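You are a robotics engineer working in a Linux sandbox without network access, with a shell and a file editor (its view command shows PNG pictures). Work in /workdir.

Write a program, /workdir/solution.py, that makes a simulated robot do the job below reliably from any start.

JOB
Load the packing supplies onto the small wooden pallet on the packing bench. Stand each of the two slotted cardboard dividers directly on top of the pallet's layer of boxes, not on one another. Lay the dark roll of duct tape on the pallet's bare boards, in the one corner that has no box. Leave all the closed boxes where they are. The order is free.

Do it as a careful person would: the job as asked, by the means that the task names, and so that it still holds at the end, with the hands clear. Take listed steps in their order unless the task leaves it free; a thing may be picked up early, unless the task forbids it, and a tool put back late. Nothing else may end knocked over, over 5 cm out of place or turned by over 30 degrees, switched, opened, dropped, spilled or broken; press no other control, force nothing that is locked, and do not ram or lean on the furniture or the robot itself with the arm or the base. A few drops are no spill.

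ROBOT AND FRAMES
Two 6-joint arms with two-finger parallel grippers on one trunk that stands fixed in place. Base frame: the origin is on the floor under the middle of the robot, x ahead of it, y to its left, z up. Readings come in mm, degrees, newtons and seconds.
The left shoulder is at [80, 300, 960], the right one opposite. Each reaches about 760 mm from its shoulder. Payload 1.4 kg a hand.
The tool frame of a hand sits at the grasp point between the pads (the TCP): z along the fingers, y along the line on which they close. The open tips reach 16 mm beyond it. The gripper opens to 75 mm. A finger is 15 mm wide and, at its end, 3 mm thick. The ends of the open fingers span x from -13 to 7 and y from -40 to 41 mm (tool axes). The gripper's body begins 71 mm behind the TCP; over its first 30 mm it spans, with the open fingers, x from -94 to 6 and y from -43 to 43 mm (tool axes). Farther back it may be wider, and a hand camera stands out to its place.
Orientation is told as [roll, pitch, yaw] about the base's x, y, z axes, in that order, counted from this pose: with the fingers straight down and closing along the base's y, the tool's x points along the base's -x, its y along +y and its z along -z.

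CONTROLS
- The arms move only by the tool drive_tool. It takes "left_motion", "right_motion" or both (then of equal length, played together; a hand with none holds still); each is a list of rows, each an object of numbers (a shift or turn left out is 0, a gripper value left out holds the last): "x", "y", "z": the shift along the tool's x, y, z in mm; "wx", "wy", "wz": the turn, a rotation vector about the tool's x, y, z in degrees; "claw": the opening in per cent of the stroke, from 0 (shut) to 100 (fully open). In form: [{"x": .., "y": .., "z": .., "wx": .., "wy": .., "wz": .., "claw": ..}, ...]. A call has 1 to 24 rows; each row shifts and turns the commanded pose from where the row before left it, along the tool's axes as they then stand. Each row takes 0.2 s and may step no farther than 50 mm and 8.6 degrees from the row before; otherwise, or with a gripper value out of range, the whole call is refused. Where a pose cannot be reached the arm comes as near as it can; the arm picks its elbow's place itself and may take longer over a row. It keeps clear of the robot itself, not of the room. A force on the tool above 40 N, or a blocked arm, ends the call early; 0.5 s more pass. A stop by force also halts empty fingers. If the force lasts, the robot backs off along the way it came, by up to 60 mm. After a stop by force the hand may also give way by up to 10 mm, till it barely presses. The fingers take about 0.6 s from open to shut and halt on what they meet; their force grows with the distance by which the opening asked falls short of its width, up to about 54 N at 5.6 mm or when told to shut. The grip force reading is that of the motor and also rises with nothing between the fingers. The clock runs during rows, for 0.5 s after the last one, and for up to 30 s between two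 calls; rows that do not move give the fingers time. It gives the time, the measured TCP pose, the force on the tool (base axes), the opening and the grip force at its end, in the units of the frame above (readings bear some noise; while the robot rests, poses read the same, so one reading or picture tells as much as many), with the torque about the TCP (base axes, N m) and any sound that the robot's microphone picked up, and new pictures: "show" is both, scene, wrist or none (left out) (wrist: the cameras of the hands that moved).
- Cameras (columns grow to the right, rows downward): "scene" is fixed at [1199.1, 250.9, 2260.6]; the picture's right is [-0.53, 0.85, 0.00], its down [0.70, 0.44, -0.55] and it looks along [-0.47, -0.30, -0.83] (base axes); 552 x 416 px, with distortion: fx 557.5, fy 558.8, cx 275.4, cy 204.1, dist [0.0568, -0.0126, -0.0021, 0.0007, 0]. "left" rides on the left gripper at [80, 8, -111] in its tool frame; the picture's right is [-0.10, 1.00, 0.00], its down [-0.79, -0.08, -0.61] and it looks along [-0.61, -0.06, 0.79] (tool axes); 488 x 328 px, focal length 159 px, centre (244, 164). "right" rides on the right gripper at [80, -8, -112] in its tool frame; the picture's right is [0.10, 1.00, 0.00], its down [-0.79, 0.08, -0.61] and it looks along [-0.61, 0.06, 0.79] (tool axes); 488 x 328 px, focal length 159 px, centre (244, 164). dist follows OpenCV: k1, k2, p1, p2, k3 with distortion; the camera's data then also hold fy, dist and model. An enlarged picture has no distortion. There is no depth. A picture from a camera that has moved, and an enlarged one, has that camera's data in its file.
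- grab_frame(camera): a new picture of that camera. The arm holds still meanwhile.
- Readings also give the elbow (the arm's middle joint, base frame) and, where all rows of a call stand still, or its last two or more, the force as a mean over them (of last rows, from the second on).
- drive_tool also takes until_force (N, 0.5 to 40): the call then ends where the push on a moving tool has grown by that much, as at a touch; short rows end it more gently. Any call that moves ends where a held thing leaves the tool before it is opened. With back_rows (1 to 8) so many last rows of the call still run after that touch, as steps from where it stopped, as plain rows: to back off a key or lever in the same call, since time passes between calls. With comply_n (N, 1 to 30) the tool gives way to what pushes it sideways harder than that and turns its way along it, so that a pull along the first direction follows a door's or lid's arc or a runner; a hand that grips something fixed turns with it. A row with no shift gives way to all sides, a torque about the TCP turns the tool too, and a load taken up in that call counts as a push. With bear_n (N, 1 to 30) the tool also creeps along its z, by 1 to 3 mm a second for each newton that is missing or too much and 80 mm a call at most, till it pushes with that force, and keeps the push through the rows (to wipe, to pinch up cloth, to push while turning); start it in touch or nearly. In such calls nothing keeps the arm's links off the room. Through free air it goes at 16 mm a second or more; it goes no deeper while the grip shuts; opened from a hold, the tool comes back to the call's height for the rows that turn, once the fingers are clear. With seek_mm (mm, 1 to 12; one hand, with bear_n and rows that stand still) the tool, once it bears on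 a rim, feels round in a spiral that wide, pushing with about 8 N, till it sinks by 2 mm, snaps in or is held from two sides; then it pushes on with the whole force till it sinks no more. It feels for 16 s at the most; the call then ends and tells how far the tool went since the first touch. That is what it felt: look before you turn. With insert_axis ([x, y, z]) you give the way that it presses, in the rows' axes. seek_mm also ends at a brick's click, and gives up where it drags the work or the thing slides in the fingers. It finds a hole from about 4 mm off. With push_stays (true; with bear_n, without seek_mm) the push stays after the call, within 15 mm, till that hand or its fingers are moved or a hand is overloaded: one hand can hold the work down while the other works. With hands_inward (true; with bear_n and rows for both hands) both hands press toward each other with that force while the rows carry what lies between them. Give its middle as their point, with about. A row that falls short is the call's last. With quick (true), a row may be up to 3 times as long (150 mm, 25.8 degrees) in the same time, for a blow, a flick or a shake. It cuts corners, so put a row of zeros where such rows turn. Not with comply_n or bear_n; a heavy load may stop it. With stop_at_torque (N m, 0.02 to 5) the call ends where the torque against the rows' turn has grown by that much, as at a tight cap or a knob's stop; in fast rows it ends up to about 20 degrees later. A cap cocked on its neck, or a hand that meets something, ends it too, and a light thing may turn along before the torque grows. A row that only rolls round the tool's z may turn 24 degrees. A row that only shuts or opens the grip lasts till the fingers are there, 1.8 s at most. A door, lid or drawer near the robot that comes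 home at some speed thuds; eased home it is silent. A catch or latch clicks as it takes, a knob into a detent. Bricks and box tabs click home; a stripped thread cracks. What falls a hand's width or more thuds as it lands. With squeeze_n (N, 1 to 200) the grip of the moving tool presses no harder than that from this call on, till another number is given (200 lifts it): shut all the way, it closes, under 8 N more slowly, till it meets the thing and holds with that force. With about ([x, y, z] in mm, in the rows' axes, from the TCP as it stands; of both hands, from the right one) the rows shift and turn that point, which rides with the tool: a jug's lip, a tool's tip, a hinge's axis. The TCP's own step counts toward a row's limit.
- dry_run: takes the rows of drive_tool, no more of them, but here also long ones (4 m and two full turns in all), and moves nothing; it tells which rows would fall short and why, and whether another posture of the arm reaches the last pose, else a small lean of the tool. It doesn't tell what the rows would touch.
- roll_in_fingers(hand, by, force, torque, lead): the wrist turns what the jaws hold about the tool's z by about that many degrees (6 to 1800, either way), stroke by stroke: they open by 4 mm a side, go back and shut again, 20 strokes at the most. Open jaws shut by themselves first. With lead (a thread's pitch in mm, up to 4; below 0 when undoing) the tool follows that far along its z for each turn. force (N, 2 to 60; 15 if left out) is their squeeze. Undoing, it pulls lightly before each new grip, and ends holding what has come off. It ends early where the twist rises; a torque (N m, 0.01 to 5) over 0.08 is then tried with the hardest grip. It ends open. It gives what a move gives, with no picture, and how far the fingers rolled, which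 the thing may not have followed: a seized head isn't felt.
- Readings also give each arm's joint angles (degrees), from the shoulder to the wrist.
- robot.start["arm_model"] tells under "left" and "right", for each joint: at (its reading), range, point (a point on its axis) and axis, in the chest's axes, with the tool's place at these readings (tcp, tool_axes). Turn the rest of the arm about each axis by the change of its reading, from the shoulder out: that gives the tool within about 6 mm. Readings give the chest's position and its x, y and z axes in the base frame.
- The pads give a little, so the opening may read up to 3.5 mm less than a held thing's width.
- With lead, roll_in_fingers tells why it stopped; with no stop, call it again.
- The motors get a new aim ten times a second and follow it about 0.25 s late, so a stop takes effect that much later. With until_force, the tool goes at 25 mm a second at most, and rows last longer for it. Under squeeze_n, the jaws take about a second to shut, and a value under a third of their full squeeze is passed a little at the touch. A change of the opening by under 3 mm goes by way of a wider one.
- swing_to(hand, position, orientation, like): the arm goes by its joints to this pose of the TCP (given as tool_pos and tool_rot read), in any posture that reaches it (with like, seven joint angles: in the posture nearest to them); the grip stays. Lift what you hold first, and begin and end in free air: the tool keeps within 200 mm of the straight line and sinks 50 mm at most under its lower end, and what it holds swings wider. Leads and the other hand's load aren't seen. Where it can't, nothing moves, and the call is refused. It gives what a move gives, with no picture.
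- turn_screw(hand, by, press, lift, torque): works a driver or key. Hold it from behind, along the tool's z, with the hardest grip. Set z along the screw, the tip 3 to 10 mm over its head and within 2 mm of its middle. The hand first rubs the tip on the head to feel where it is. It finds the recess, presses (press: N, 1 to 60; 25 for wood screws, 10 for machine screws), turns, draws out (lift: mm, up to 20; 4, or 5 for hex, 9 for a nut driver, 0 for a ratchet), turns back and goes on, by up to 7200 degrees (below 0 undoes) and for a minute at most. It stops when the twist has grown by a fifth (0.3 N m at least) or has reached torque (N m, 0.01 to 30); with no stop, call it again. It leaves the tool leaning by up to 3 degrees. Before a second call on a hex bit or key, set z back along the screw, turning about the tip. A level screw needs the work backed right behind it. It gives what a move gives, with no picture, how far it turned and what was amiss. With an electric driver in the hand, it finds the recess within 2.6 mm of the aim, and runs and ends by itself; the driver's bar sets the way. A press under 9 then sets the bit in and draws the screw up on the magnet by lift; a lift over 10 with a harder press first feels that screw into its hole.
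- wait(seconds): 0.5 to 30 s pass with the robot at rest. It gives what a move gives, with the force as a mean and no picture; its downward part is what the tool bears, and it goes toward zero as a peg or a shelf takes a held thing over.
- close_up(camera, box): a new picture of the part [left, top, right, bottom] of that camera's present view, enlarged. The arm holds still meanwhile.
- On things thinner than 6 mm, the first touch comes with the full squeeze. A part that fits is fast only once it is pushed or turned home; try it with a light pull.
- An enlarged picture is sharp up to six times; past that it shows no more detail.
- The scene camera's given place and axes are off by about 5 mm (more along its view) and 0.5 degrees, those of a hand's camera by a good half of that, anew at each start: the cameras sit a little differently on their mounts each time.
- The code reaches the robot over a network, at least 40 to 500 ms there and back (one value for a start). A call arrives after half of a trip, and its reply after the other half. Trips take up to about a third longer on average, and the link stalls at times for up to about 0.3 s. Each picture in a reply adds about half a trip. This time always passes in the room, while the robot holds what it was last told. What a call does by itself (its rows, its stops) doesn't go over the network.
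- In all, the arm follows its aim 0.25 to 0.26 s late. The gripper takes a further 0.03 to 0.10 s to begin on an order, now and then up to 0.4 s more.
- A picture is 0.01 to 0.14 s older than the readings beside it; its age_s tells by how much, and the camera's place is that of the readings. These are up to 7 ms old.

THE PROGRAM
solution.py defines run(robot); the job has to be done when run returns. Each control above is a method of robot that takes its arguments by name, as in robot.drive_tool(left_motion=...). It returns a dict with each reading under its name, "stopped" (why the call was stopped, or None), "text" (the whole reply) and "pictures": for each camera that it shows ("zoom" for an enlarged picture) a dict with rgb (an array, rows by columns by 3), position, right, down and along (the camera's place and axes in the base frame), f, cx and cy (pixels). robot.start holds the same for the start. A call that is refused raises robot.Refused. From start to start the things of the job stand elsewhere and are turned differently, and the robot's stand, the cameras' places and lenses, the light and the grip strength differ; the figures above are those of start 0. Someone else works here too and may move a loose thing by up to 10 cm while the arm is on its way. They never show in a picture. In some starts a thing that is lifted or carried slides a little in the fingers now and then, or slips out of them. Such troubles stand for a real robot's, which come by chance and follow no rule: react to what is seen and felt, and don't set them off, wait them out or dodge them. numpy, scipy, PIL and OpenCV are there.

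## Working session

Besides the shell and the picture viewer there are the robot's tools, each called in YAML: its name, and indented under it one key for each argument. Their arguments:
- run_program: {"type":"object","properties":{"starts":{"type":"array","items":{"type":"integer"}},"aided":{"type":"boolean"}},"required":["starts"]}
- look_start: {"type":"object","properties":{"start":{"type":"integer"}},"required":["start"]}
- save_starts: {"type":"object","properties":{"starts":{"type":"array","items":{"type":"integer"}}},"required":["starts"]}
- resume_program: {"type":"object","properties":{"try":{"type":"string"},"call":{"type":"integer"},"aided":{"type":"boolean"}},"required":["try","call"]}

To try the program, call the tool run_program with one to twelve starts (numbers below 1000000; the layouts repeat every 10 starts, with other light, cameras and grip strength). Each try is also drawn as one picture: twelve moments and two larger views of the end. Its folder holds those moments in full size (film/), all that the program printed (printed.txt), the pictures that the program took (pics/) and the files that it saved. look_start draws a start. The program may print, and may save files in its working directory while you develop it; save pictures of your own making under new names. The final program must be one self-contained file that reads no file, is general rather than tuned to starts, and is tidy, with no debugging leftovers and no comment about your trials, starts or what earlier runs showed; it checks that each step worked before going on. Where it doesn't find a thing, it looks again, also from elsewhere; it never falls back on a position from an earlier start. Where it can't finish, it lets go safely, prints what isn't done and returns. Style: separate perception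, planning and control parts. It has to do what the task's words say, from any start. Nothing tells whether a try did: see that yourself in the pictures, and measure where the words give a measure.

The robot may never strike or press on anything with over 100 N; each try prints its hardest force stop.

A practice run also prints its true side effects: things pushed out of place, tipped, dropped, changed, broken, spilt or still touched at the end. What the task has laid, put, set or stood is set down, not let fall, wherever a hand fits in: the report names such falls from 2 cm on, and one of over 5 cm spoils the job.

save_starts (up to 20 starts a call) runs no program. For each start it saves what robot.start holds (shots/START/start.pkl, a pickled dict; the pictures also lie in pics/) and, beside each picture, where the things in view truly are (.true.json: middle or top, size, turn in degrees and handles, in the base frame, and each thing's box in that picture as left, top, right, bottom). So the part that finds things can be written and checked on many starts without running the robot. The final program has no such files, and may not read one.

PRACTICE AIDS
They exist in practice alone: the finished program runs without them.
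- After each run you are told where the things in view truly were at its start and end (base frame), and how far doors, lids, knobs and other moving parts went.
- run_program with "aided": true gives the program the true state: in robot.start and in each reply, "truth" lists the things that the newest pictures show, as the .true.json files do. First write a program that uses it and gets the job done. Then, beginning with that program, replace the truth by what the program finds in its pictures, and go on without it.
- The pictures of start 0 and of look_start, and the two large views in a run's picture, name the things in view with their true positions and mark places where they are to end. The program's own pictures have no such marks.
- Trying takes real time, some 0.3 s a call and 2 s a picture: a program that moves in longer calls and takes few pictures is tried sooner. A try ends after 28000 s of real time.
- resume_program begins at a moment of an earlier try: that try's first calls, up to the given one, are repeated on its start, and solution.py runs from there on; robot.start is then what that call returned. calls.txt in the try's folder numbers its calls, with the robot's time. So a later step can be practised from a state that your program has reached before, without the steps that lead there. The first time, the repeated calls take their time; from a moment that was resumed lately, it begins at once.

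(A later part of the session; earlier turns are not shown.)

View /workdir/runs/006_start13/film.png

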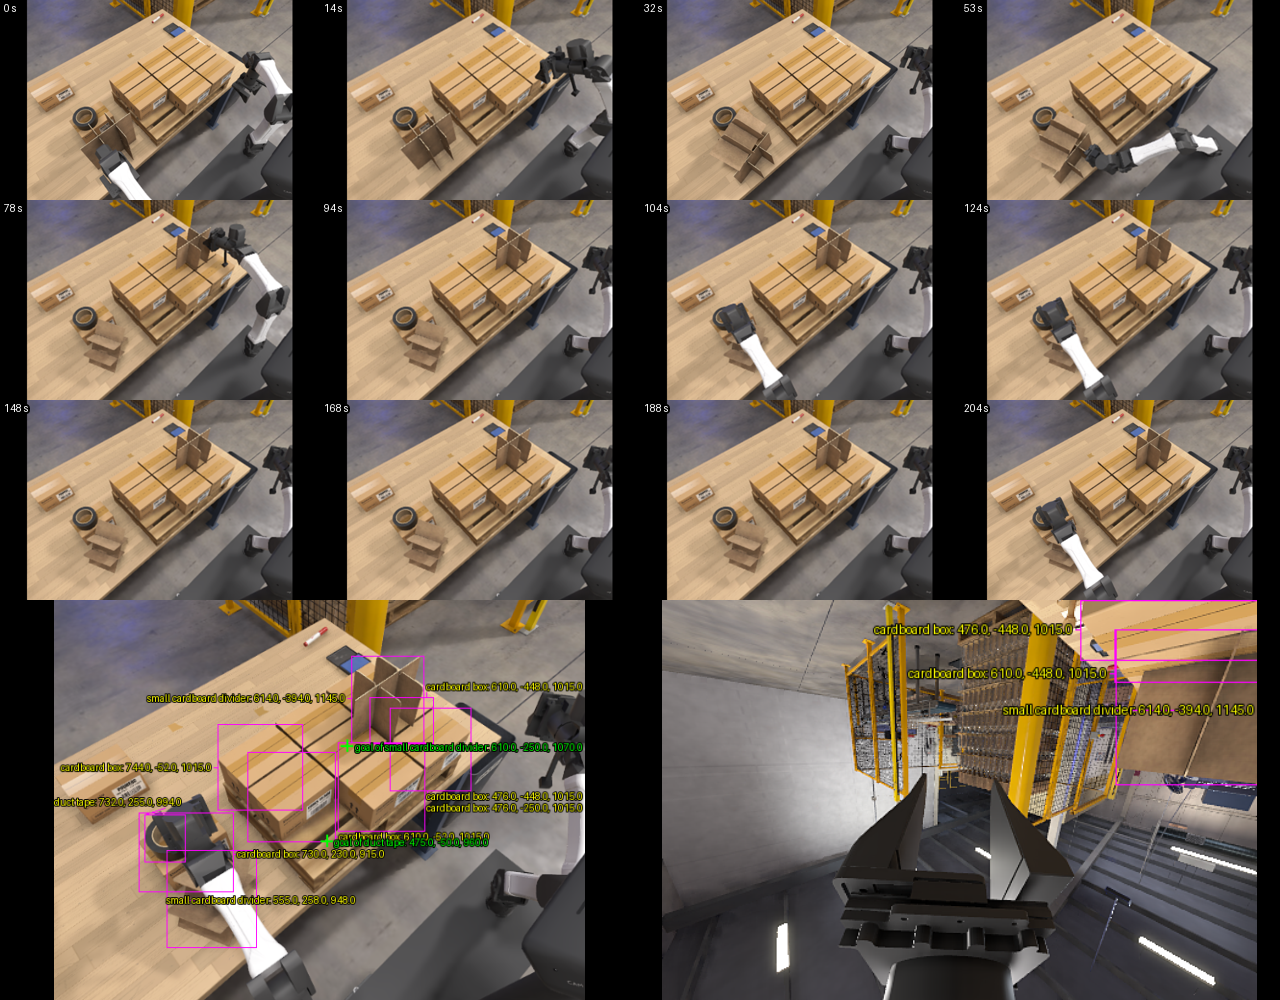

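```bash
cd /workdir && ls && wc -l src/*.py && cat src/10_geometry.py src/20_vision.py
```

```text
__pycache__
dev
pics
runs
shots
solution.py
src
start0
  132 src/10_geometry.py
  333 src/20_vision.py
  183 src/30_world.py
  176 src/40_arm.py
  184 src/50_plan.py
  107 src/60_control.py
  149 src/70_job.py
   40 src/85_debug.py
    2 src/90_run.py
 1306 total
"""Load a small pallet: two dividers onto its layer of boxes, a roll of tape into its free corner.

The file has four parts: perception (where things and hands are), planning (grips, places and
paths), control (moving one hand) and the job itself. Lengths are in mm, angles in degrees.
"""
from dataclasses import dataclass

import cv2
import numpy as np
from scipy.spatial.transform import Rotation

# Sizes of the things
BOX = np.array([128.0, 190.0, 110.0])
BOX_PITCH = np.array([134.0, 198.0])
PALLET = np.array([400.0, 600.0, 100.0])
DIVIDER = np.array([164.0, 246.0, 150.0])
CROSS_PANEL_Y = 41.0
TAPE_RADIUS, CORE_RADIUS, HOLE_RADIUS, TAPE_HEIGHT = 57.5, 41.0, 38.0, 48.0

X, Y, Z = np.eye(3)
FINGERS_DOWN = np.diag([-1.0, 1.0, -1.0])


# ======================================================================================
# Geometry
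# ======================================================================================

def unit(v):
    return v / np.maximum(np.linalg.norm(v, axis=-1, keepdims=True), 1e-9)


def turn(vector):
    """Matrix of a rotation vector, or of each of many."""
    return Rotation.from_rotvec(vector, degrees=True).as_matrix()


def turn_vector(matrix):
    return Rotation.from_matrix(matrix).as_rotvec(degrees=True)


def wrap(angle, period=360.0):
    return (angle + period / 2) % period - period / 2


def bearing(v):
    return np.degrees(np.arctan2(v[..., 1], v[..., 0]))


@dataclass
class Pose:
    """A frame: its origin p and its axes as the columns of R."""
    p: np.ndarray
    R: np.ndarray

    @staticmethod
    def upright(p, yaw=0.0):
        return Pose(np.array(p, float), turn(yaw * Z))

    def __call__(self, points):
        return np.asarray(points, float) @ self.R.T + self.p

    def __matmul__(self, other):
        return Pose(self(other.p), self.R @ other.R)

    def local(self, points):
        return (np.asarray(points, float) - self.p) @ self.R

    def inverse(self):
        return Pose(-self.p @ self.R, self.R.T)

    def shifted(self, shift):
        return Pose(self.p + shift, self.R)

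    def turned(self, vector, about):
        spin = turn(vector)
        return Pose(about + spin @ (self.p - about), spin @ self.R)

    def angle_to(self, other):
        return np.linalg.norm(turn_vector(self.R.T @ other.R))

    @property
    def yaw(self):
        return bearing(self.R[:, 0])

    @property
    def tilt(self):
        return np.degrees(np.arccos(np.clip(self.R[2, 2], -1, 1)))


@dataclass
class Block:
    """A cuboid about the origin of its pose."""
    pose: Pose
    half: np.ndarray

    def distance(self, points):
        beyond = np.abs(self.pose.local(points)) - self.half
        return np.linalg.norm(np.maximum(beyond, 0), axis=-1) + np.minimum(beyond.max(-1), 0)

    def hides(self, points, eye, skip=3.0):
        """Which points it hides from the eye; the first `skip` mm from a point don't count."""
        start = self.pose.local(points)
        way = self.pose.local(eye) - start
        length = np.linalg.norm(way, axis=-1)
        way = np.where(np.abs(way) < 1e-6, 1e-6, way) / length[:, None]
        a, b = (-self.half - start) / way, (self.half - start) / way
        enter, leave = np.minimum(a, b).max(-1), np.maximum(a, b).min(-1)
        return np.maximum(enter, skip) < np.minimum(leave, length)


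def block(frame, low, high):
    """The cuboid between two corners that are given in a frame."""
    low, high = np.array(low, float), np.array(high, float)
    return Block(Pose(frame((low + high) / 2), frame.R), np.abs(high - low) / 2)


@dataclass
class Balls:
    """A body made of spheres."""
    centres: np.ndarray
    radii: np.ndarray

    def distance(self, points):
        return (np.linalg.norm(points[..., None, :] - self.centres, axis=-1) - self.radii).min(-1)

    def hides(self, points, eye):
        way = unit(eye - points)
        offset = self.centres - points[:, None]
        along = np.clip(np.einsum("pbk,pk->pb", offset, way), 0, np.linalg.norm(eye - points, axis=1)[:, None])
        return (np.linalg.norm(offset - along[..., None] * way[:, None], axis=-1) < self.radii).any(1)


# ======================================================================================
# Perception: fitting outlines to pictures
# ======================================================================================

STEP, LIGHT, DARK, RIM = range(4)  # an edge shows as a step, a light line, a dark line, or a step or light line


class View:
    """A picture and the camera that took it."""

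    def __init__(self, picture, correction=None):
        axes = np.column_stack([picture["right"], picture["down"], picture["along"]])
        self.pose = Pose(np.array(picture["position"], float), Rotation.from_matrix(axes).as_matrix())
        if correction is not None:
            self.pose = correction @ self.pose
        self.focal = np.array([picture["f"], picture.get("fy", picture["f"])], float)
        self.centre = np.array([picture["cx"], picture["cy"]], float)
        self.dist = np.array(picture.get("dist", np.zeros(5)), float)
        self.size = np.array(picture["rgb"].shape[1::-1])
        self.rgb = picture["rgb"]
        logs = np.log(cv2.GaussianBlur(self.rgb.astype(np.float32), (0, 0), 0.6) + 15)
        red, green, blue = logs.transpose(2, 0, 1)
        self.image = np.dstack([(red + green + blue) / 3, 1.2 * (red - green), 0.9 * (green - blue)])

    def depth(self, points):
        return self.pose.local(points)[..., 2]

    def project(self, points):
        local = self.pose.local(points)
        x, y = np.moveaxis(local[..., :2] / np.maximum(local[..., 2:], 1.0), -1, 0)
        k1, k2, p1, p2, k3 = self.dist
        r = np.minimum(x * x + y * y, 1.0)
        gain = 1 + r * (k1 + r * (k2 + r * k3))
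        bent = [x * gain + 2 * p1 * x * y + p2 * (r + 2 * x * x), y * gain + p1 * (r + 2 * y * y) + 2 * p2 * x * y]
        return np.stack(bent, -1) * self.focal + self.centre - 0.5

    def shows(self, points, border=2):
        pixels = self.project(points)
        return (self.depth(points) > 15) & ((pixels > border) & (pixels < self.size - 1 - border)).all(-1)

    def sample(self, pixels):
        """The picture's brightness and two colour values at these pixels."""
        flat = pixels.reshape(pixels.shape[0], -1, 2).astype(np.float32)
        values = cv2.remap(self.image, flat, None, cv2.INTER_LINEAR, borderMode=cv2.BORDER_REPLICATE)
        return values.reshape(*pixels.shape[:-1], 3)

    def window(self, points, margin):
        """The box [left, top, right, bottom] round these points, for a close-up."""
        pixels = self.project(points)
        low, high = np.clip(pixels.min(0) - margin, 0, self.size), np.clip(pixels.max(0) + margin, 0, self.size)
        span = self.size * np.clip(((high - low) / self.size).max(), 1 / 5.5, 1.0)
        corner = np.clip((low + high - span) / 2, 0, self.size - span)
        return [int(v) for v in (*corner, *(corner + span))]


def pieces(start, end, kind, length=20.0):
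    """An edge cut into short pieces: rows of start, end and kind."""
    start, end = np.array(start, float), np.array(end, float)
    stops = np.linspace(start, end, max(1, round(np.linalg.norm(end - start) / length)) + 1)
    return np.column_stack([stops[:-1], stops[1:], np.full(len(stops) - 1, kind)])


def circle(radius, height, kind, count=28):
    angles = np.linspace(0, 2 * np.pi, count + 1)
    radius *= 1 + (np.pi / count) ** 2 / 3
    stops = np.column_stack([radius * np.cos(angles), radius * np.sin(angles), np.full(count + 1, height)])
    return np.column_stack([stops[:-1], stops[1:], np.full(count, kind)])


def middles(edges):
    return (edges[:, :3] + edges[:, 3:6]) / 2


def unhidden(edges, solids, eye, frame=None):
    points = middles(edges) if frame is None else frame(middles(edges))
    hidden = np.zeros(len(edges), bool)
    for solid in solids:
        hidden |= solid.hides(points, eye)
    return edges[~hidden]


ORIGIN = Pose.upright([0, 0, 0])


class DividerShape:
    """A long panel along y through two cross panels; the origin is in the middle of its foot."""
    line_width = 3.0
    height = DIVIDER[2]
    symmetry = 180

    def __init__(self):
        x, y, z = DIVIDER / [2, 2, 1]
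        rounded = 16.0
        top = [pieces([0, -y, z], [0, y, z], RIM)]
        rest = [pieces([0, -y, 0], [0, y, 0], STEP)]
        for side in (-1, 1):
            rest.append(pieces([0, side * y, 0], [0, side * y, z], RIM))
            for cross in (-CROSS_PANEL_Y, CROSS_PANEL_Y):
                inner, outer = [side * 8, cross], [side * (x - rounded / 2), cross]
                top.append(pieces([*inner, z], [*outer, z], RIM))
                rest.append(pieces([*inner, 0], [*outer, 0], STEP))
                rest.append(pieces([side * x, cross, rounded], [side * x, cross, z - rounded], RIM))
        self.edges = np.vstack(top + rest)
        self.top = np.vstack(top)
        self.top[:, 6] = LIGHT

    @staticmethod
    def solids(pose):
        x, y, z = DIVIDER / [2, 2, 1]
        return [block(pose, [-1, -y, 0], [1, y, z])] + [
            block(pose, [-x, cross - 1, 0], [x, cross + 1, z]) for cross in (-CROSS_PANEL_Y, CROSS_PANEL_Y)]

    def seen_from(self, eye):
        panels = [Block(panel.pose, panel.half - 0.9) for panel in self.solids(ORIGIN)]
        return unhidden(self.edges, panels, eye)


class TapeShape:
    """A dark ring with a light core; the origin is in the middle of its lower face."""
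    line_width = CORE_RADIUS - HOLE_RADIUS
    height = TAPE_HEIGHT
    symmetry = 0

    def __init__(self):
        core = (CORE_RADIUS + HOLE_RADIUS) / 2
        self.top = np.vstack([circle(TAPE_RADIUS, TAPE_HEIGHT, STEP), circle(core, TAPE_HEIGHT, LIGHT)])
        self.bottom = np.vstack([circle(TAPE_RADIUS, 0, STEP), circle(core, 0, LIGHT)])
        self.edges = np.vstack([self.top, self.bottom])

    @staticmethod
    def solids(pose):
        return [block(pose @ Pose.upright([0, 0, 0], yaw), [-TAPE_RADIUS, -24, 0], [TAPE_RADIUS, 24, TAPE_HEIGHT])
                for yaw in (0, 45, 90, 135)]

    def seen_from(self, eye):
        seen = []
        for face, lead in ((self.top, eye[2] - TAPE_HEIGHT), (self.bottom, -eye[2])):
            facing = (face[:, 6] == STEP) & (unit(middles(face)[:, :2]) @ eye[:2] > TAPE_RADIUS)
            seen.append(face if lead > 0.12 * np.linalg.norm(eye) else face[facing])
        reach = np.linalg.norm(eye[:2])
        if reach > 1.5 * TAPE_RADIUS:
            for side in (-1, 1):
                foot = turn((bearing(eye) + side * np.degrees(np.arccos(TAPE_RADIUS / reach))) * Z) @ X * TAPE_RADIUS
                seen.append(pieces(foot + 2 * Z, foot + (TAPE_HEIGHT - 2) * Z, STEP, 9.0))
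        return np.vstack(seen)


class LayerShape:
    """Three by three boxes, less one corner; the origin is in the middle of their top."""
    line_width = 6.0
    height = 0.0
    symmetry = 180

    def __init__(self, free=None):
        self.free = free
        self.cells = [(i, j) for i in (-1, 0, 1) for j in (-1, 0, 1) if (i, j) != free]
        edges = []
        for cell in self.cells:
            for axis, side in ((0, -1), (0, 1), (1, -1), (1, 1)):
                out, along = np.eye(3)[axis] * side, np.eye(3)[1 - axis] * (BOX[1 - axis] / 2 - 4)
                middle = np.array([*(cell * BOX_PITCH), 0])
                if tuple(cell + out[:2]) not in self.cells:
                    middle += out * BOX[axis] / 2
                    edges.append(pieces(middle - along, middle + along, STEP, 30.0))
                elif side > 0:
                    middle += out * BOX_PITCH[axis] / 2
                    edges.append(pieces(middle - along, middle + along, DARK, 30.0))
        self.edges = self.top = np.vstack(edges)

    def seen_from(self, eye):
        return self.edges


class Evidence:
    """The edges that pictures show across a shape's outline, within `reach` pixels of it."""

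    def __init__(self, shape, pose, views, solids, twists, pivot, reach):
        self.offsets = np.arange(-reach, reach + 1)
        found = [self._read(shape, pose, view, solids, twists, pivot) for view in views]
        self.strength, self.place, self.slope = (np.concatenate(part) for part in zip(*found))

    def _read(self, shape, pose, view, solids, twists, pivot):
        edges = unhidden(shape.seen_from(pose.local(view.pose.p)), solids, view.pose.p, pose)
        start, end = view.project(pose(edges[:, :3])), view.project(pose(edges[:, 3:6]))
        keep = view.shows(pose(middles(edges))) & (np.linalg.norm(end - start, axis=1) > 1.5)
        edges, start, end = edges[keep], start[keep], end[keep]
        if not len(edges):
            return np.zeros((0, len(self.offsets))), np.zeros((0, len(self.offsets))), np.zeros((0, len(twists)))
        points = pose(middles(edges))
        normal = unit(end - start) @ [[0, 1], [-1, 0]]
        line = start[:, None] + np.linspace(0.05, 0.95, 7)[:, None] * (end - start)[:, None]
        offsets = np.arange(self.offsets[0] - 1, self.offsets[-1] + 2)

        def profile(shift):
            across = (offsets + np.reshape(shift, (-1, 1)))[..., None] * normal[:, None]
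            return view.sample(line[:, None] + across[:, :, None]).mean(2)

        flank = 1.3 + 0.6 * shape.line_width * view.focal[0] / view.depth(points)
        middle, before, after = profile(0)[..., 0], profile(-flank)[..., 0], profile(flank)[..., 0]
        step = np.linalg.norm(profile(1.0) - profile(-1.0), axis=-1)
        light = 1.5 * (middle - np.maximum(before, after))
        dark = 1.5 * (np.minimum(before, after) - middle)
        rim = np.maximum(light, step - 2 * cv2.dilate(np.maximum(light, 0), np.ones((1, 5))))
        response = np.maximum(np.choose(edges[:, 6].astype(int)[:, None], [step, light, dark, rim]), 0)
        left, here, right = response[:, :-2], response[:, 1:-1], response[:, 2:]
        strength = np.where((here >= left) & (here > right), here ** 2 / (here ** 2 + 0.07 ** 2), 0)
        place = self.offsets + np.clip(0.5 * (right - left) / np.maximum(2 * here - left - right, 1e-6), -0.5, 0.5)
        nudged = points + 0.01 * (twists[:, None, 3:] + np.cross(np.radians(twists[:, None, :3]), points - pivot))
        slope = 100 * np.einsum("tpk,pk->pt", view.project(nudged) - view.project(points), normal)
        return strength, place, slope

    def table(self, blur):
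        """For each piece and offset, how near a strong edge is."""
        table = np.zeros_like(self.strength)
        span = int(3 * blur)
        strength, place = (np.pad(a, ((0, 0), (span, span))) for a in (self.strength, self.place))
        for k in range(2 * span + 1):
            part = slice(k, k + len(self.offsets))
            table = np.maximum(table, strength[:, part] * np.exp(-0.5 * ((place[:, part] - self.offsets) / blur) ** 2))
        return table

    def search(self, start, rng):
        """The move along the twists that lays the outline on most edges, by a narrowing random search."""
        rows, reach = np.arange(len(self.slope)), self.offsets[-1]
        shrink = np.linalg.cholesky(np.linalg.inv(self.slope.T @ self.slope / len(rows) / reach ** 2 * 4
                                                  + np.eye(len(start))))
        moves = rng.standard_normal((4000, len(start))) @ shrink.T
        for blur in np.geomspace(max(reach / 8, 1.5), 1.2, 5):
            table = self.table(blur)
            table -= table.mean(1, keepdims=True)
            index = np.clip(np.rint(moves @ self.slope.T).astype(int) + reach, 0, 2 * reach)
            score = table[rows, index].sum(1) - 0.3 * ((start + moves) ** 2).sum(1)
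            best = moves[np.argsort(-score)[:60]]
            spread = np.linalg.cholesky(np.linalg.inv(self.slope.T @ self.slope / len(rows) / blur ** 2 * len(start)
                                                      + 8 * np.eye(len(start))))
            moves = np.vstack([best, np.repeat(best, 30, 0) + rng.standard_normal((1800, len(start))) @ spread.T])
        return best[0]

    def polish(self, start):
        """The least-squares move onto the nearest edges, and the share of the outline that they bear out."""
        rows, move = np.arange(len(self.slope)), np.zeros(len(start))
        for blur in (2.0, 1.5, 1.2, 1.0, 1.0):
            miss = self.place - (self.slope @ move)[:, None]
            weights = self.strength * np.exp(-0.5 * (miss / blur) ** 2)
            nearest = weights.argmax(1)
            weight, target = weights[rows, nearest], self.place[rows, nearest]
            normal = self.slope.T * weight
            move = np.linalg.solve(normal @ self.slope + 0.5 * np.eye(len(start)), normal @ target - 0.5 * start)
        miss = self.place - (self.slope @ move)[:, None]
        borne = (self.strength * np.exp(-0.5 * (miss / 1.3) ** 2)).max(1).mean()
        chance = self.table(1.3).mean()
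        return move, (borne - chance) / (1 - chance)


@dataclass
class Fit:
    pose: Pose
    support: float  # share of the visible outline that the pictures bear out, beyond chance
    count: int      # pieces of the outline in view


def freedom(shift, lift, yaw, tilt):
    """Twists (turn, shift) whose sizes say how far a guess may be off in each way."""
    sizes = np.array([tilt, tilt, yaw, shift, shift, lift], float)
    return np.diag(sizes)[sizes > 0]


def fit_shape(shape, guess, views, twists, solids=(), pivot=None, reaches=(12, 6)):
    """The pose near a guess at which a shape's outline lies on the pictures' edges."""
    rng = np.random.default_rng(0)
    pivot = guess(shape.height * Z) if pivot is None else pivot
    total, pose, support = np.zeros(len(twists)), guess, 0.0
    for stage, reach in enumerate((*reaches, 12, 12)):
        evidence = Evidence(shape, pose, views, solids, twists, pivot + total @ twists[:, 3:], reach)
        if len(evidence.slope) < 8:
            return Fit(guess, 0.0, len(evidence.slope))
        if stage < len(reaches):
            move = evidence.search(total, rng)
        else:
            move, support = evidence.polish(total)
        twist = move @ twists
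        pose = pose.turned(twist[:3], pivot + total @ twists[:, 3:]).shifted(twist[3:])
        total = total + move
    return Fit(pose, support, len(evidence.slope))


def candidates(shape, view, foot, area, count, cell=4.0, yaw_step=4.0):
    """Likely upright poses of a shape with its origin at height `foot`, found by the edges of its top.

    Gives pairs of score and pose. `area` is [[x, y], [x, y]], two corners of where its middle may be.
    """
    pad = int(np.linalg.norm(middles(shape.top)[:, :2], axis=1).max() / cell) + 2
    xs, ys = (np.arange(low - pad * cell, high + pad * cell, cell / 2) for low, high in zip(*area))
    grid = np.stack([*np.meshgrid(xs, ys, indexing="ij"), np.full((len(xs), len(ys)), foot + shape.height)], -1)
    plan, inside = view.sample(view.project(grid)), view.shows(grid)
    flank = 1.5 + shape.line_width / cell

    def slid(image, way):
        return cv2.warpAffine(image, np.array([[1, 0, way[1]], [0, 1, way[0]]]), image.shape[1::-1],
                              borderMode=cv2.BORDER_REPLICATE)

    maps = {}
    for k in range(12):
        along = np.array([np.cos(k * np.pi / 12), np.sin(k * np.pi / 12)])
        across = along[::-1] * [-1, 1]
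        smooth = (slid(plan, -2.5 * along) + plan + slid(plan, 2.5 * along)) / 3
        before, after = slid(smooth, -flank * across), slid(smooth, flank * across)
        responses = {STEP: 0.4 * np.linalg.norm(after - before, axis=-1),
                     LIGHT: smooth[..., 0] - np.maximum(before, after)[..., 0],
                     DARK: np.minimum(before, after)[..., 0] - smooth[..., 0]}
        for kind in set(shape.top[:, 6].astype(int)):
            response = np.maximum(responses[kind], 0) * inside
            response = cv2.dilate((response / (response + 0.1)).astype(np.float32), np.ones((3, 3)))
            maps[kind, k] = np.ascontiguousarray((response - 0.5 * cv2.blur(response, (21, 21)))[::2, ::2])
    rows, columns = (np.array(next(iter(maps.values())).shape) - 2 * pad)
    best, best_yaw = np.full((rows, columns), -1.0), np.zeros((rows, columns))
    for yaw in np.arange(-shape.symmetry / 2, shape.symmetry / 2, yaw_step) if shape.symmetry else [0.0]:
        spots = np.rint(Pose.upright([0, 0, 0], yaw)(middles(shape.top))[:, :2] / cell).astype(int) + pad
        ways = np.rint((bearing(shape.top[:, 3:6] - shape.top[:, :3]) + yaw) / 15).astype(int) % 12
        score = np.zeros((rows, columns), np.float32)
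        for (i, j), kind, k in zip(spots, shape.top[:, 6].astype(int), ways):
            score += maps[kind, k][i:i + rows, j:j + columns]
        score /= len(spots)
        best_yaw[score > best] = yaw
        best = np.maximum(best, score)
    found = []
    for _ in range(count):
        i, j = np.unravel_index(best.argmax(), best.shape)
        found.append((best[i, j], Pose.upright([xs[2 * (i + pad)], ys[2 * (j + pad)], foot], best_yaw[i, j])))
        best[max(i - 6, 0):i + 7, max(j - 6, 0):j + 7] = -1
    return found
```

```bash
cd /workdir && cat src/30_world.py src/40_arm.py
```

```text
# ======================================================================================
# Perception: what stands where
# ======================================================================================

DIVIDER_SHAPE, TAPE_SHAPE = DividerShape(), TapeShape()


@dataclass(eq=False)
class Thing:
    name: str
    shape: object
    pose: Pose

    def solids(self):
        return self.shape.solids(self.pose)


class Pallet:
    """The pallet with its layer of boxes, and the bench that it stands on."""

    def __init__(self, shape, pose):
        self.shape, self.pose = shape, pose

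    @property
    def top(self):
        return self.pose.p[2]

    @property
    def boards(self):
        return self.top - BOX[2]

    @property
    def bench(self):
        return self.boards - PALLET[2]

    @property
    def corner(self):
        """The middle of the free corner, on the boards."""
        return self.pose([*(self.shape.free * BOX_PITCH), -BOX[2]])

    def boxes(self):
        """The layer as two overlapping blocks that leave out the free corner."""
        free, outer = np.array(self.shape.free), BOX_PITCH + BOX[:2] / 2
        ends = (np.where(np.arange(2) == axis, BOX[:2] / 2, outer) * free for axis in (0, 1))
        return [block(self.pose, [*(-outer * free), -BOX[2]], [*end, 0]) for end in ends]

    def solids(self):
        x, y, _ = PALLET / 2
        under = self.bench - self.top
        bench = block(self.pose, [-x - 50, -1500, under - 60], [1200, 1500, under])
        return self.boxes() + [block(self.pose, [-x, -y, under], [x, y, -BOX[2]]), bench]

    def margin_on_layer(self, pose):
        """How far inside the layer's outline a divider's foot is."""
        foot = DIVIDER_SHAPE.edges[DIVIDER_SHAPE.edges[:, 2] + DIVIDER_SHAPE.edges[:, 5] == 0]
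        points = pose(np.vstack([foot[:, :3], foot[:, 3:6]]))
        return -np.min([Block(box.pose, box.half + 1e3 * Z).distance(points) for box in self.boxes()], 0).max()

    def holds(self, thing):
        """Whether a thing rests where the job wants it."""
        if thing.pose.tilt > 6:
            return False
        if thing.shape is DIVIDER_SHAPE:
            return abs(thing.pose.p[2] - self.top) < 15 and self.margin_on_layer(thing.pose) > 0
        off = np.abs((thing.pose.p - self.corner) @ self.pose.R)
        return bool((off < [20, 45, 15]).all())


class Eyes:
    """Finds things with the scene camera and the hands' cameras."""

    def __init__(self, robot, hands):
        self.robot, self.hands = robot, hands
        self.correction = ORIGIN  # takes the scene camera from its stated place to its true one
        self.scene_picture = robot.start["pictures"]["scene"]

    def _arms(self):
        return [hand.body() for hand in self.hands]

    def _scene(self):
        self.scene_picture = self.robot.grab_frame(camera="scene")["pictures"]["scene"]
        return View(self.scene_picture, self.correction)

    def _close_up(self, points, margin):
        """The scene camera's close-up of some points, with `margin` mm round them."""
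        whole = View(self.scene_picture, self.correction)
        window = whole.window(points, margin * whole.focal[0] / whole.depth(points).mean())
        return View(self.robot.close_up(camera="scene", box=window)["pictures"]["zoom"], self.correction)

    def find_pallet(self):
        """The pallet, or None. Levels the scene camera by the layer of boxes."""
        view, arms, area = self._scene(), self._arms(), [[350, -650], [950, 650]]
        found = [candidates(LayerShape(), view, top, area, 1, cell=6.0, yaw_step=3.0)[0] for top in range(870, 1300, 40)]
        guess = max(found, key=lambda pair: pair[0])[1]
        shapes = [LayerShape((i, j)) for i in (-1, 1) for j in (-1, 1)]
        fits = [fit_shape(shape, guess, [view], freedom(15, 25, 2, 0), arms, reaches=(8, 4)) for shape in shapes]
        shape, fit = max(zip(shapes, fits), key=lambda pair: pair[1].support)
        if fit.support < 0.55:
            return None
        points = fit.pose(middles(shape.edges))
        halves = [points[middles(shape.edges)[:, 1] * side > -20] for side in (-1, 1)]
        views = [self._close_up(half, 15) for half in halves]
        fit = fit_shape(shape, fit.pose, views, freedom(4, 8, 0.5, 0.4), arms, reaches=(8,))
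        level = Pose.upright(fit.pose.p, fit.pose.yaw)
        self.correction = level @ fit.pose.inverse() @ self.correction
        return Pallet(shape, level)

    def tie_to_hand(self, pallet, hand):
        """Shifts the scene camera's place so that it agrees with a hand's camera on where the pallet is."""
        fit = self.sight(hand, pallet.shape, pallet.pose, shift=12)
        if fit.support < 0.45:
            return False
        shift = hand.pose.p + pallet.pose.R @ fit.pose.R.T @ (fit.pose.p - hand.pose.p) - pallet.pose.p
        if np.linalg.norm(shift) > 50:
            return False
        self.correction, pallet.pose = self.correction.shifted(shift), pallet.pose.shifted(shift)
        return True

    def measure(self, shape, guess, solids, twists, reaches=(16, 6), pivot=None):
        """Fits a shape in a close-up of the scene camera."""
        view = self._close_up(guess(middles(shape.edges)), 25)
        return fit_shape(shape, guess, [view], twists, [*solids, *self._arms()], pivot, reaches)

    def _search(self, shape, view, feet, solids, wanted, least):
        """Up to `wanted` upright things of a shape at any of these heights, each confirmed in a close-up."""
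        area = [[280, -750], [1050, 750]]
        guesses = [(score, fit_shape(shape, pose, [view], freedom(6, 3, 3 if shape.symmetry else 0, 0),
                                     [*solids, *self._arms()], reaches=(5,)))
                   for foot in feet for score, pose in candidates(shape, view, foot, area, 3)]
        guesses.sort(key=lambda pair: -pair[0] - pair[1].support)
        found, tried = [], []
        for _, rough in guesses:
            if len(found) == wanted or len(tried) == wanted + 2 or rough.support < 0.7 * least:
                break
            top = view.project(rough.pose(shape.height * Z))
            if any(np.linalg.norm(top - view.project(pose(shape.height * Z))) < 28 for pose in found):
                continue
            tried.append(rough)
            others = [solid for pose in found for solid in shape.solids(pose)]
            fit = self.measure(shape, rough.pose, [*solids, *others], freedom(4, 5, 1.5 if shape.symmetry else 0, 1))
            debug("search", type(shape).__name__, rough.pose.p, rough.support, fit)
            if fit.support > least and fit.count > 25:
                found.append(fit.pose)
        return found

    def survey(self, pallet):
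        """The dividers and the tape, as far as the scene camera shows them."""
        view, solids = self._scene(), pallet.boxes()
        feet = [pallet.bench, pallet.bench + DIVIDER[2], pallet.top]
        things = [Thing("divider", DIVIDER_SHAPE, pose) for pose in self._search(DIVIDER_SHAPE, view, feet, solids, 2, 0.62)]
        solids = solids + [solid for thing in things for solid in thing.solids()]
        feet = [pallet.bench, pallet.bench + BOX[2], pallet.boards, pallet.top]
        return things + [Thing("tape", TAPE_SHAPE, pose) for pose in self._search(TAPE_SHAPE, view, feet, solids, 1, 0.6)]

    def sight(self, hand, shape, guess, shift=6.0, lean=3.5, solids=()):
        """Fits a shape in a hand's camera, which may be turned about the tool's place by some degrees."""
        straighten = hand.pose @ hand.read.inverse()
        views = [View(self.robot.grab_frame(camera=hand.side)["pictures"][hand.side], straighten)]
        twists, solids = freedom(shift, shift, lean, lean), [*solids, hand.fingers()]
        fit = fit_shape(shape, guess, views, twists, solids, hand.pose.p, reaches=(28, 9))
        points = fit.pose(middles(shape.edges))
        points = points[views[0].shows(points)]
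        if fit.support > 0.3 and len(points):
            window = views[0].window(points, 8)
            if window[2] - window[0] < 0.7 * views[0].size[0]:
                views.append(View(self.robot.close_up(camera=hand.side, box=window)["pictures"]["zoom"], straighten))
                fit = fit_shape(shape, fit.pose, views, twists / 2, solids, hand.pose.p, reaches=(6,))
        debug_sight(hand, shape, guess, fit, views)
        return fit

    def follow(self, hand, thing, solids):
        """Looks at a resting thing from a hand; updates its pose and the hand's lean. False if it isn't there."""
        fit = self.sight(hand, thing.shape, thing.pose, solids=solids)
        if fit.support < 0.52 or fit.count < 15:
            return False
        upright = Rotation.align_vectors([thing.pose.R[:, 2]], [fit.pose.R[:, 2]])[0].as_rotvec(degrees=True)
        pose = fit.pose.turned(upright, hand.pose.p)
        if np.linalg.norm(pose.p - thing.pose.p) > 30 or np.linalg.norm(upright) > 12:
            return False
        thing.pose, hand.lean = pose, turn(upright) @ hand.lean
        return True


# ======================================================================================
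# Planning: the arm and its paths
# ======================================================================================

def six(joints):
    """The six joints that an arm has, of the seven that readings list."""
    return np.delete(np.array(joints, float), 2, axis=0)


def tool_axes(heading, pitch):
    """Tool axes with the fingers swung `pitch` up from straight down toward `heading`, closing level."""
    return turn(heading * Z) @ turn(-pitch * Y) @ FINGERS_DOWN


class Arm:
    """Closed-form kinematics: a yaw joint, three pitch joints, a sideways joint and a roll joint."""

    def __init__(self, start, side):
        model = start["arm_model"][side]
        points, axes = six(model["point"]) + start["chest position"], six(model["axis"])
        tcp = np.array(model["tcp"]) + start["chest position"]
        tool = Rotation.from_matrix(np.array(model["tool_axes"]).T).as_matrix()
        wrist = points[4] + axes[4] * ((points[5] - points[4]) @ axes[4])
        self.base = np.array([*points[0, :2], points[1, 2]])
        self.lengths = np.linalg.norm(np.diff([self.base, *points[1:4], wrist], axis=0), axis=1)
        self.offset = (tcp - wrist) @ tool
        self.low, self.high = six(model["range"]).T
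        angles = self._angles(tcp, tool)[0]
        left = turn(angles[0] * Z) @ Y
        sideways = np.cross(wrist - points[3], left)
        self.sign = np.sign(np.einsum("jk,jk->j", axes, [Z, left, left, left, sideways, tool[:, 2]]))
        self.zero = six(model["at"]) - self.sign * angles
        self.camera = Pose(tcp, tool).local(start["pictures"][side]["position"])

    def _angles(self, p, R):
        lead, upper, fore, link = self.lengths
        wrist = p - R @ self.offset - self.base
        heading = np.arctan2(wrist[..., 1], wrist[..., 0])
        ahead = np.stack([np.cos(heading), np.sin(heading), 0 * heading], -1)
        z = R[..., 2]
        pitch = np.arctan2((z * ahead).sum(-1), z[..., 2])
        pitch = np.where(pitch < -np.pi / 2, pitch + 2 * np.pi, pitch)
        sideways = np.arcsin(np.clip((z * np.cross(Z, ahead)).sum(-1), -1, 1))
        x = np.cos(pitch)[..., None] * ahead - np.sin(pitch)[..., None] * Z
        roll = np.arctan2((R[..., 0] * np.cross(z, x)).sum(-1), (R[..., 0] * x).sum(-1))
        out = np.linalg.norm(wrist[..., :2], axis=-1) - lead - link * np.sin(pitch)
        up = wrist[..., 2] - link * np.cos(pitch)
        span = np.hypot(out, up)
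        bend = np.arccos(np.clip((span ** 2 - upper ** 2 - fore ** 2) / (2 * upper * fore), -1, 1))
        shoulder = np.arctan2(out, up) - np.arctan2(fore * np.sin(bend), upper + fore * np.cos(bend))
        angles = np.stack([heading, shoulder, bend, pitch - shoulder - bend, sideways, roll], -1)
        return np.degrees(angles), upper + fore - span

    def solve(self, p, R):
        """Joint angles for poses, and the slack that is left of reach (mm) and of joint range (degrees)."""
        angles, spare = self._angles(p, R)
        joints = self.zero + self.sign * angles
        return joints, np.minimum(spare, np.minimum(joints - self.low, self.high - joints).min(-1))

    def slack(self, pose):
        return float(self.solve(pose.p, pose.R)[1])

    def chain(self, joints):
        """Shoulder, elbow, wrist pitch joint and wrist, the tool's place and its axes."""
        angles = np.radians((joints - self.zero) * self.sign)[..., None]
        heading, sideways, roll = angles[..., 0, :], angles[..., 4, :], angles[..., 5, :]
        ahead = np.cos(heading) * X + np.sin(heading) * Y
        pitches = np.cumsum(angles[..., 1:4, :], axis=-2)
        ways = np.sin(pitches) * ahead[..., None, :] + np.cos(pitches) * Z
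        links = np.concatenate([ahead[..., None, :], ways], -2) * self.lengths[:, None]
        points = self.base + np.cumsum(links, axis=-2)
        z = np.cos(sideways) * ways[..., 2, :] + np.sin(sideways) * np.cross(Z, ahead)
        x = np.cos(pitches[..., 2, :]) * ahead - np.sin(pitches[..., 2, :]) * Z
        x = np.cos(roll) * x + np.sin(roll) * np.cross(z, x)
        R = np.stack([x, np.cross(z, x), z], -1)
        return points, points[..., 3, :] + R @ self.offset, R

    def pose(self, joints):
        return Pose(*self.chain(joints)[1:])

    def hand_balls(self, opening):
        """Fingers, gripper body, wrist and camera as rows of place in the tool frame and radius."""
        finger = [[-3, 2, 10, 6], [-4, 4, -4, 9], [-8, 6, -20, 12], [-13, 8, -38, 16], [-18, 10, -58, 20]]
        balls = [[x, side * (opening / 2 + y), z, r] for x, y, z, r in finger for side in (-1, 1)]
        balls += [[x, y, -84, 20] for x in (-12, -45, -78) for y in (-32, 0, 32)]
        balls += [[-44, 0, -125, 34], [-44, 0, -166, 38], [-100, 0, -166, 38], [*self.camera, 16], [40, 0, -125, 12]]
        return np.array(balls, float)

    def body(self, joints, opening):
        """The arm with its hand as spheres, for one posture or for each of many."""
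        points, p, R = self.chain(joints)
        shares = np.linspace(0, 1, 6)[1:, None]
        links = [points[..., k:k + 1, :] * (1 - shares) + points[..., k + 1:k + 2, :] * shares for k in (0, 1)]
        hand = self.hand_balls(opening)
        centres = np.concatenate([*links, p[..., None, :] + hand[:, :3] @ np.swapaxes(R, -1, -2)], -2)
        return Balls(centres, np.concatenate([np.full(10, 42.0), hand[:, 3]]))


def straight(start, end, step=15.0, turn_step=4.0):
    """Places and axes along the straight way between two poses, both ends included."""
    spin = turn_vector(end.R @ start.R.T)
    count = int(max(np.linalg.norm(end.p - start.p) / step, np.linalg.norm(spin) / turn_step)) + 1
    shares = np.linspace(0, 1, count + 1)[:, None]
    return start.p + shares * (end.p - start.p), turn(shares * spin) @ start.R


def separation(a, b):
    return np.linalg.norm(a.p - b.p) + 2.5 * a.angle_to(b)


class Space:
    """Where one arm may move: among these solids, with this opening and perhaps a load (points in the tool frame)."""

    def __init__(self, arm, solids, opening, load=None):
        self.arm, self.solids, self.opening = arm, solids, opening
        self.load = np.zeros((0, 3)) if load is None else load

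    def _gaps(self, joints, p, R):
        """For each pose, how far each part of the arm and the load is from the nearest solid."""
        body = self.arm.body(joints, self.opening)
        points = np.concatenate([body.centres, p[..., None, :] + self.load @ np.swapaxes(R, -1, -2)], -2)
        radii = np.concatenate([body.radii, np.zeros(len(self.load))])
        return np.min([solid.distance(points) for solid in self.solids], 0) - radii

    def gaps(self, pose):
        return self._gaps(self.arm.solve(pose.p, pose.R)[0], pose.p, pose.R)

    def route(self, start, goal):
        """The poses to pass on a clear way to the goal, itself included, or None."""
        for margin in (35.0, 20.0, 10.0):
            found = self._route(start, goal, margin)
            if found:
                return found
        return None

    def _route(self, start, goal, margin):
        ends = [(pose, self.gaps(pose), self.arm.slack(pose)) for pose in (start, goal)]

        def clear(a, b):
            p, R = straight(a, b)
            joints, slack = self.arm.solve(p, R)
            least_gap, least_slack = margin, 4.0
            for pose, gaps, spare in ends:
                away = np.linalg.norm(p - pose.p, axis=1)
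                least_gap = np.minimum(least_gap, gaps - 2 + 0.12 * np.maximum(away - 25, 0)[:, None])
                least_slack = np.minimum(least_slack, spare - 0.5 + 0.02 * away)
            if (slack < least_slack).any() or np.abs(np.diff(joints, axis=0)).max() > 14:
                return False
            return bool((self._gaps(joints, p, R) >= least_gap).all())

        if clear(start, goal):
            return [goal]
        stops = sorted(self._stops(start, goal), key=lambda stop: separation(start, stop) + separation(stop, goal))
        firsts, lasts = [], []
        for stop in stops:
            from_start, to_goal = clear(start, stop), clear(stop, goal)
            if from_start and to_goal:
                return [stop, goal]
            firsts += [stop] * from_start
            lasts += [stop] * to_goal
        pairs = sorted(((a, b) for a in firsts[:25] for b in lasts[:25]),
                       key=lambda pair: separation(start, pair[0]) + separation(*pair) + separation(pair[1], goal))
        return next(([a, b, goal] for a, b in pairs[:200] if clear(a, b)), None)

    def _stops(self, start, goal, count=300):
        """Random poses in reach round the way; a load stays as level as it is at the ends."""
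        rng = np.random.default_rng(0)
        shares = rng.uniform(0, 1, (4 * count, 1))
        p = start.p + shares * (goal.p - start.p) + rng.normal([-40, 0, 40], [90, 70, 60], (4 * count, 3))
        R = turn(shares * turn_vector(goal.R @ start.R.T)) @ start.R
        R = turn(rng.normal(0, 12, (4 * count, 1)) * Z) @ R
        if not len(self.load):
            R = R @ turn(rng.normal(0, 12, (4 * count, 1)) * Y)
        return [Pose(p[k], R[k]) for k in np.flatnonzero(self.arm.solve(p, R)[1] > 4)[:count]]
```

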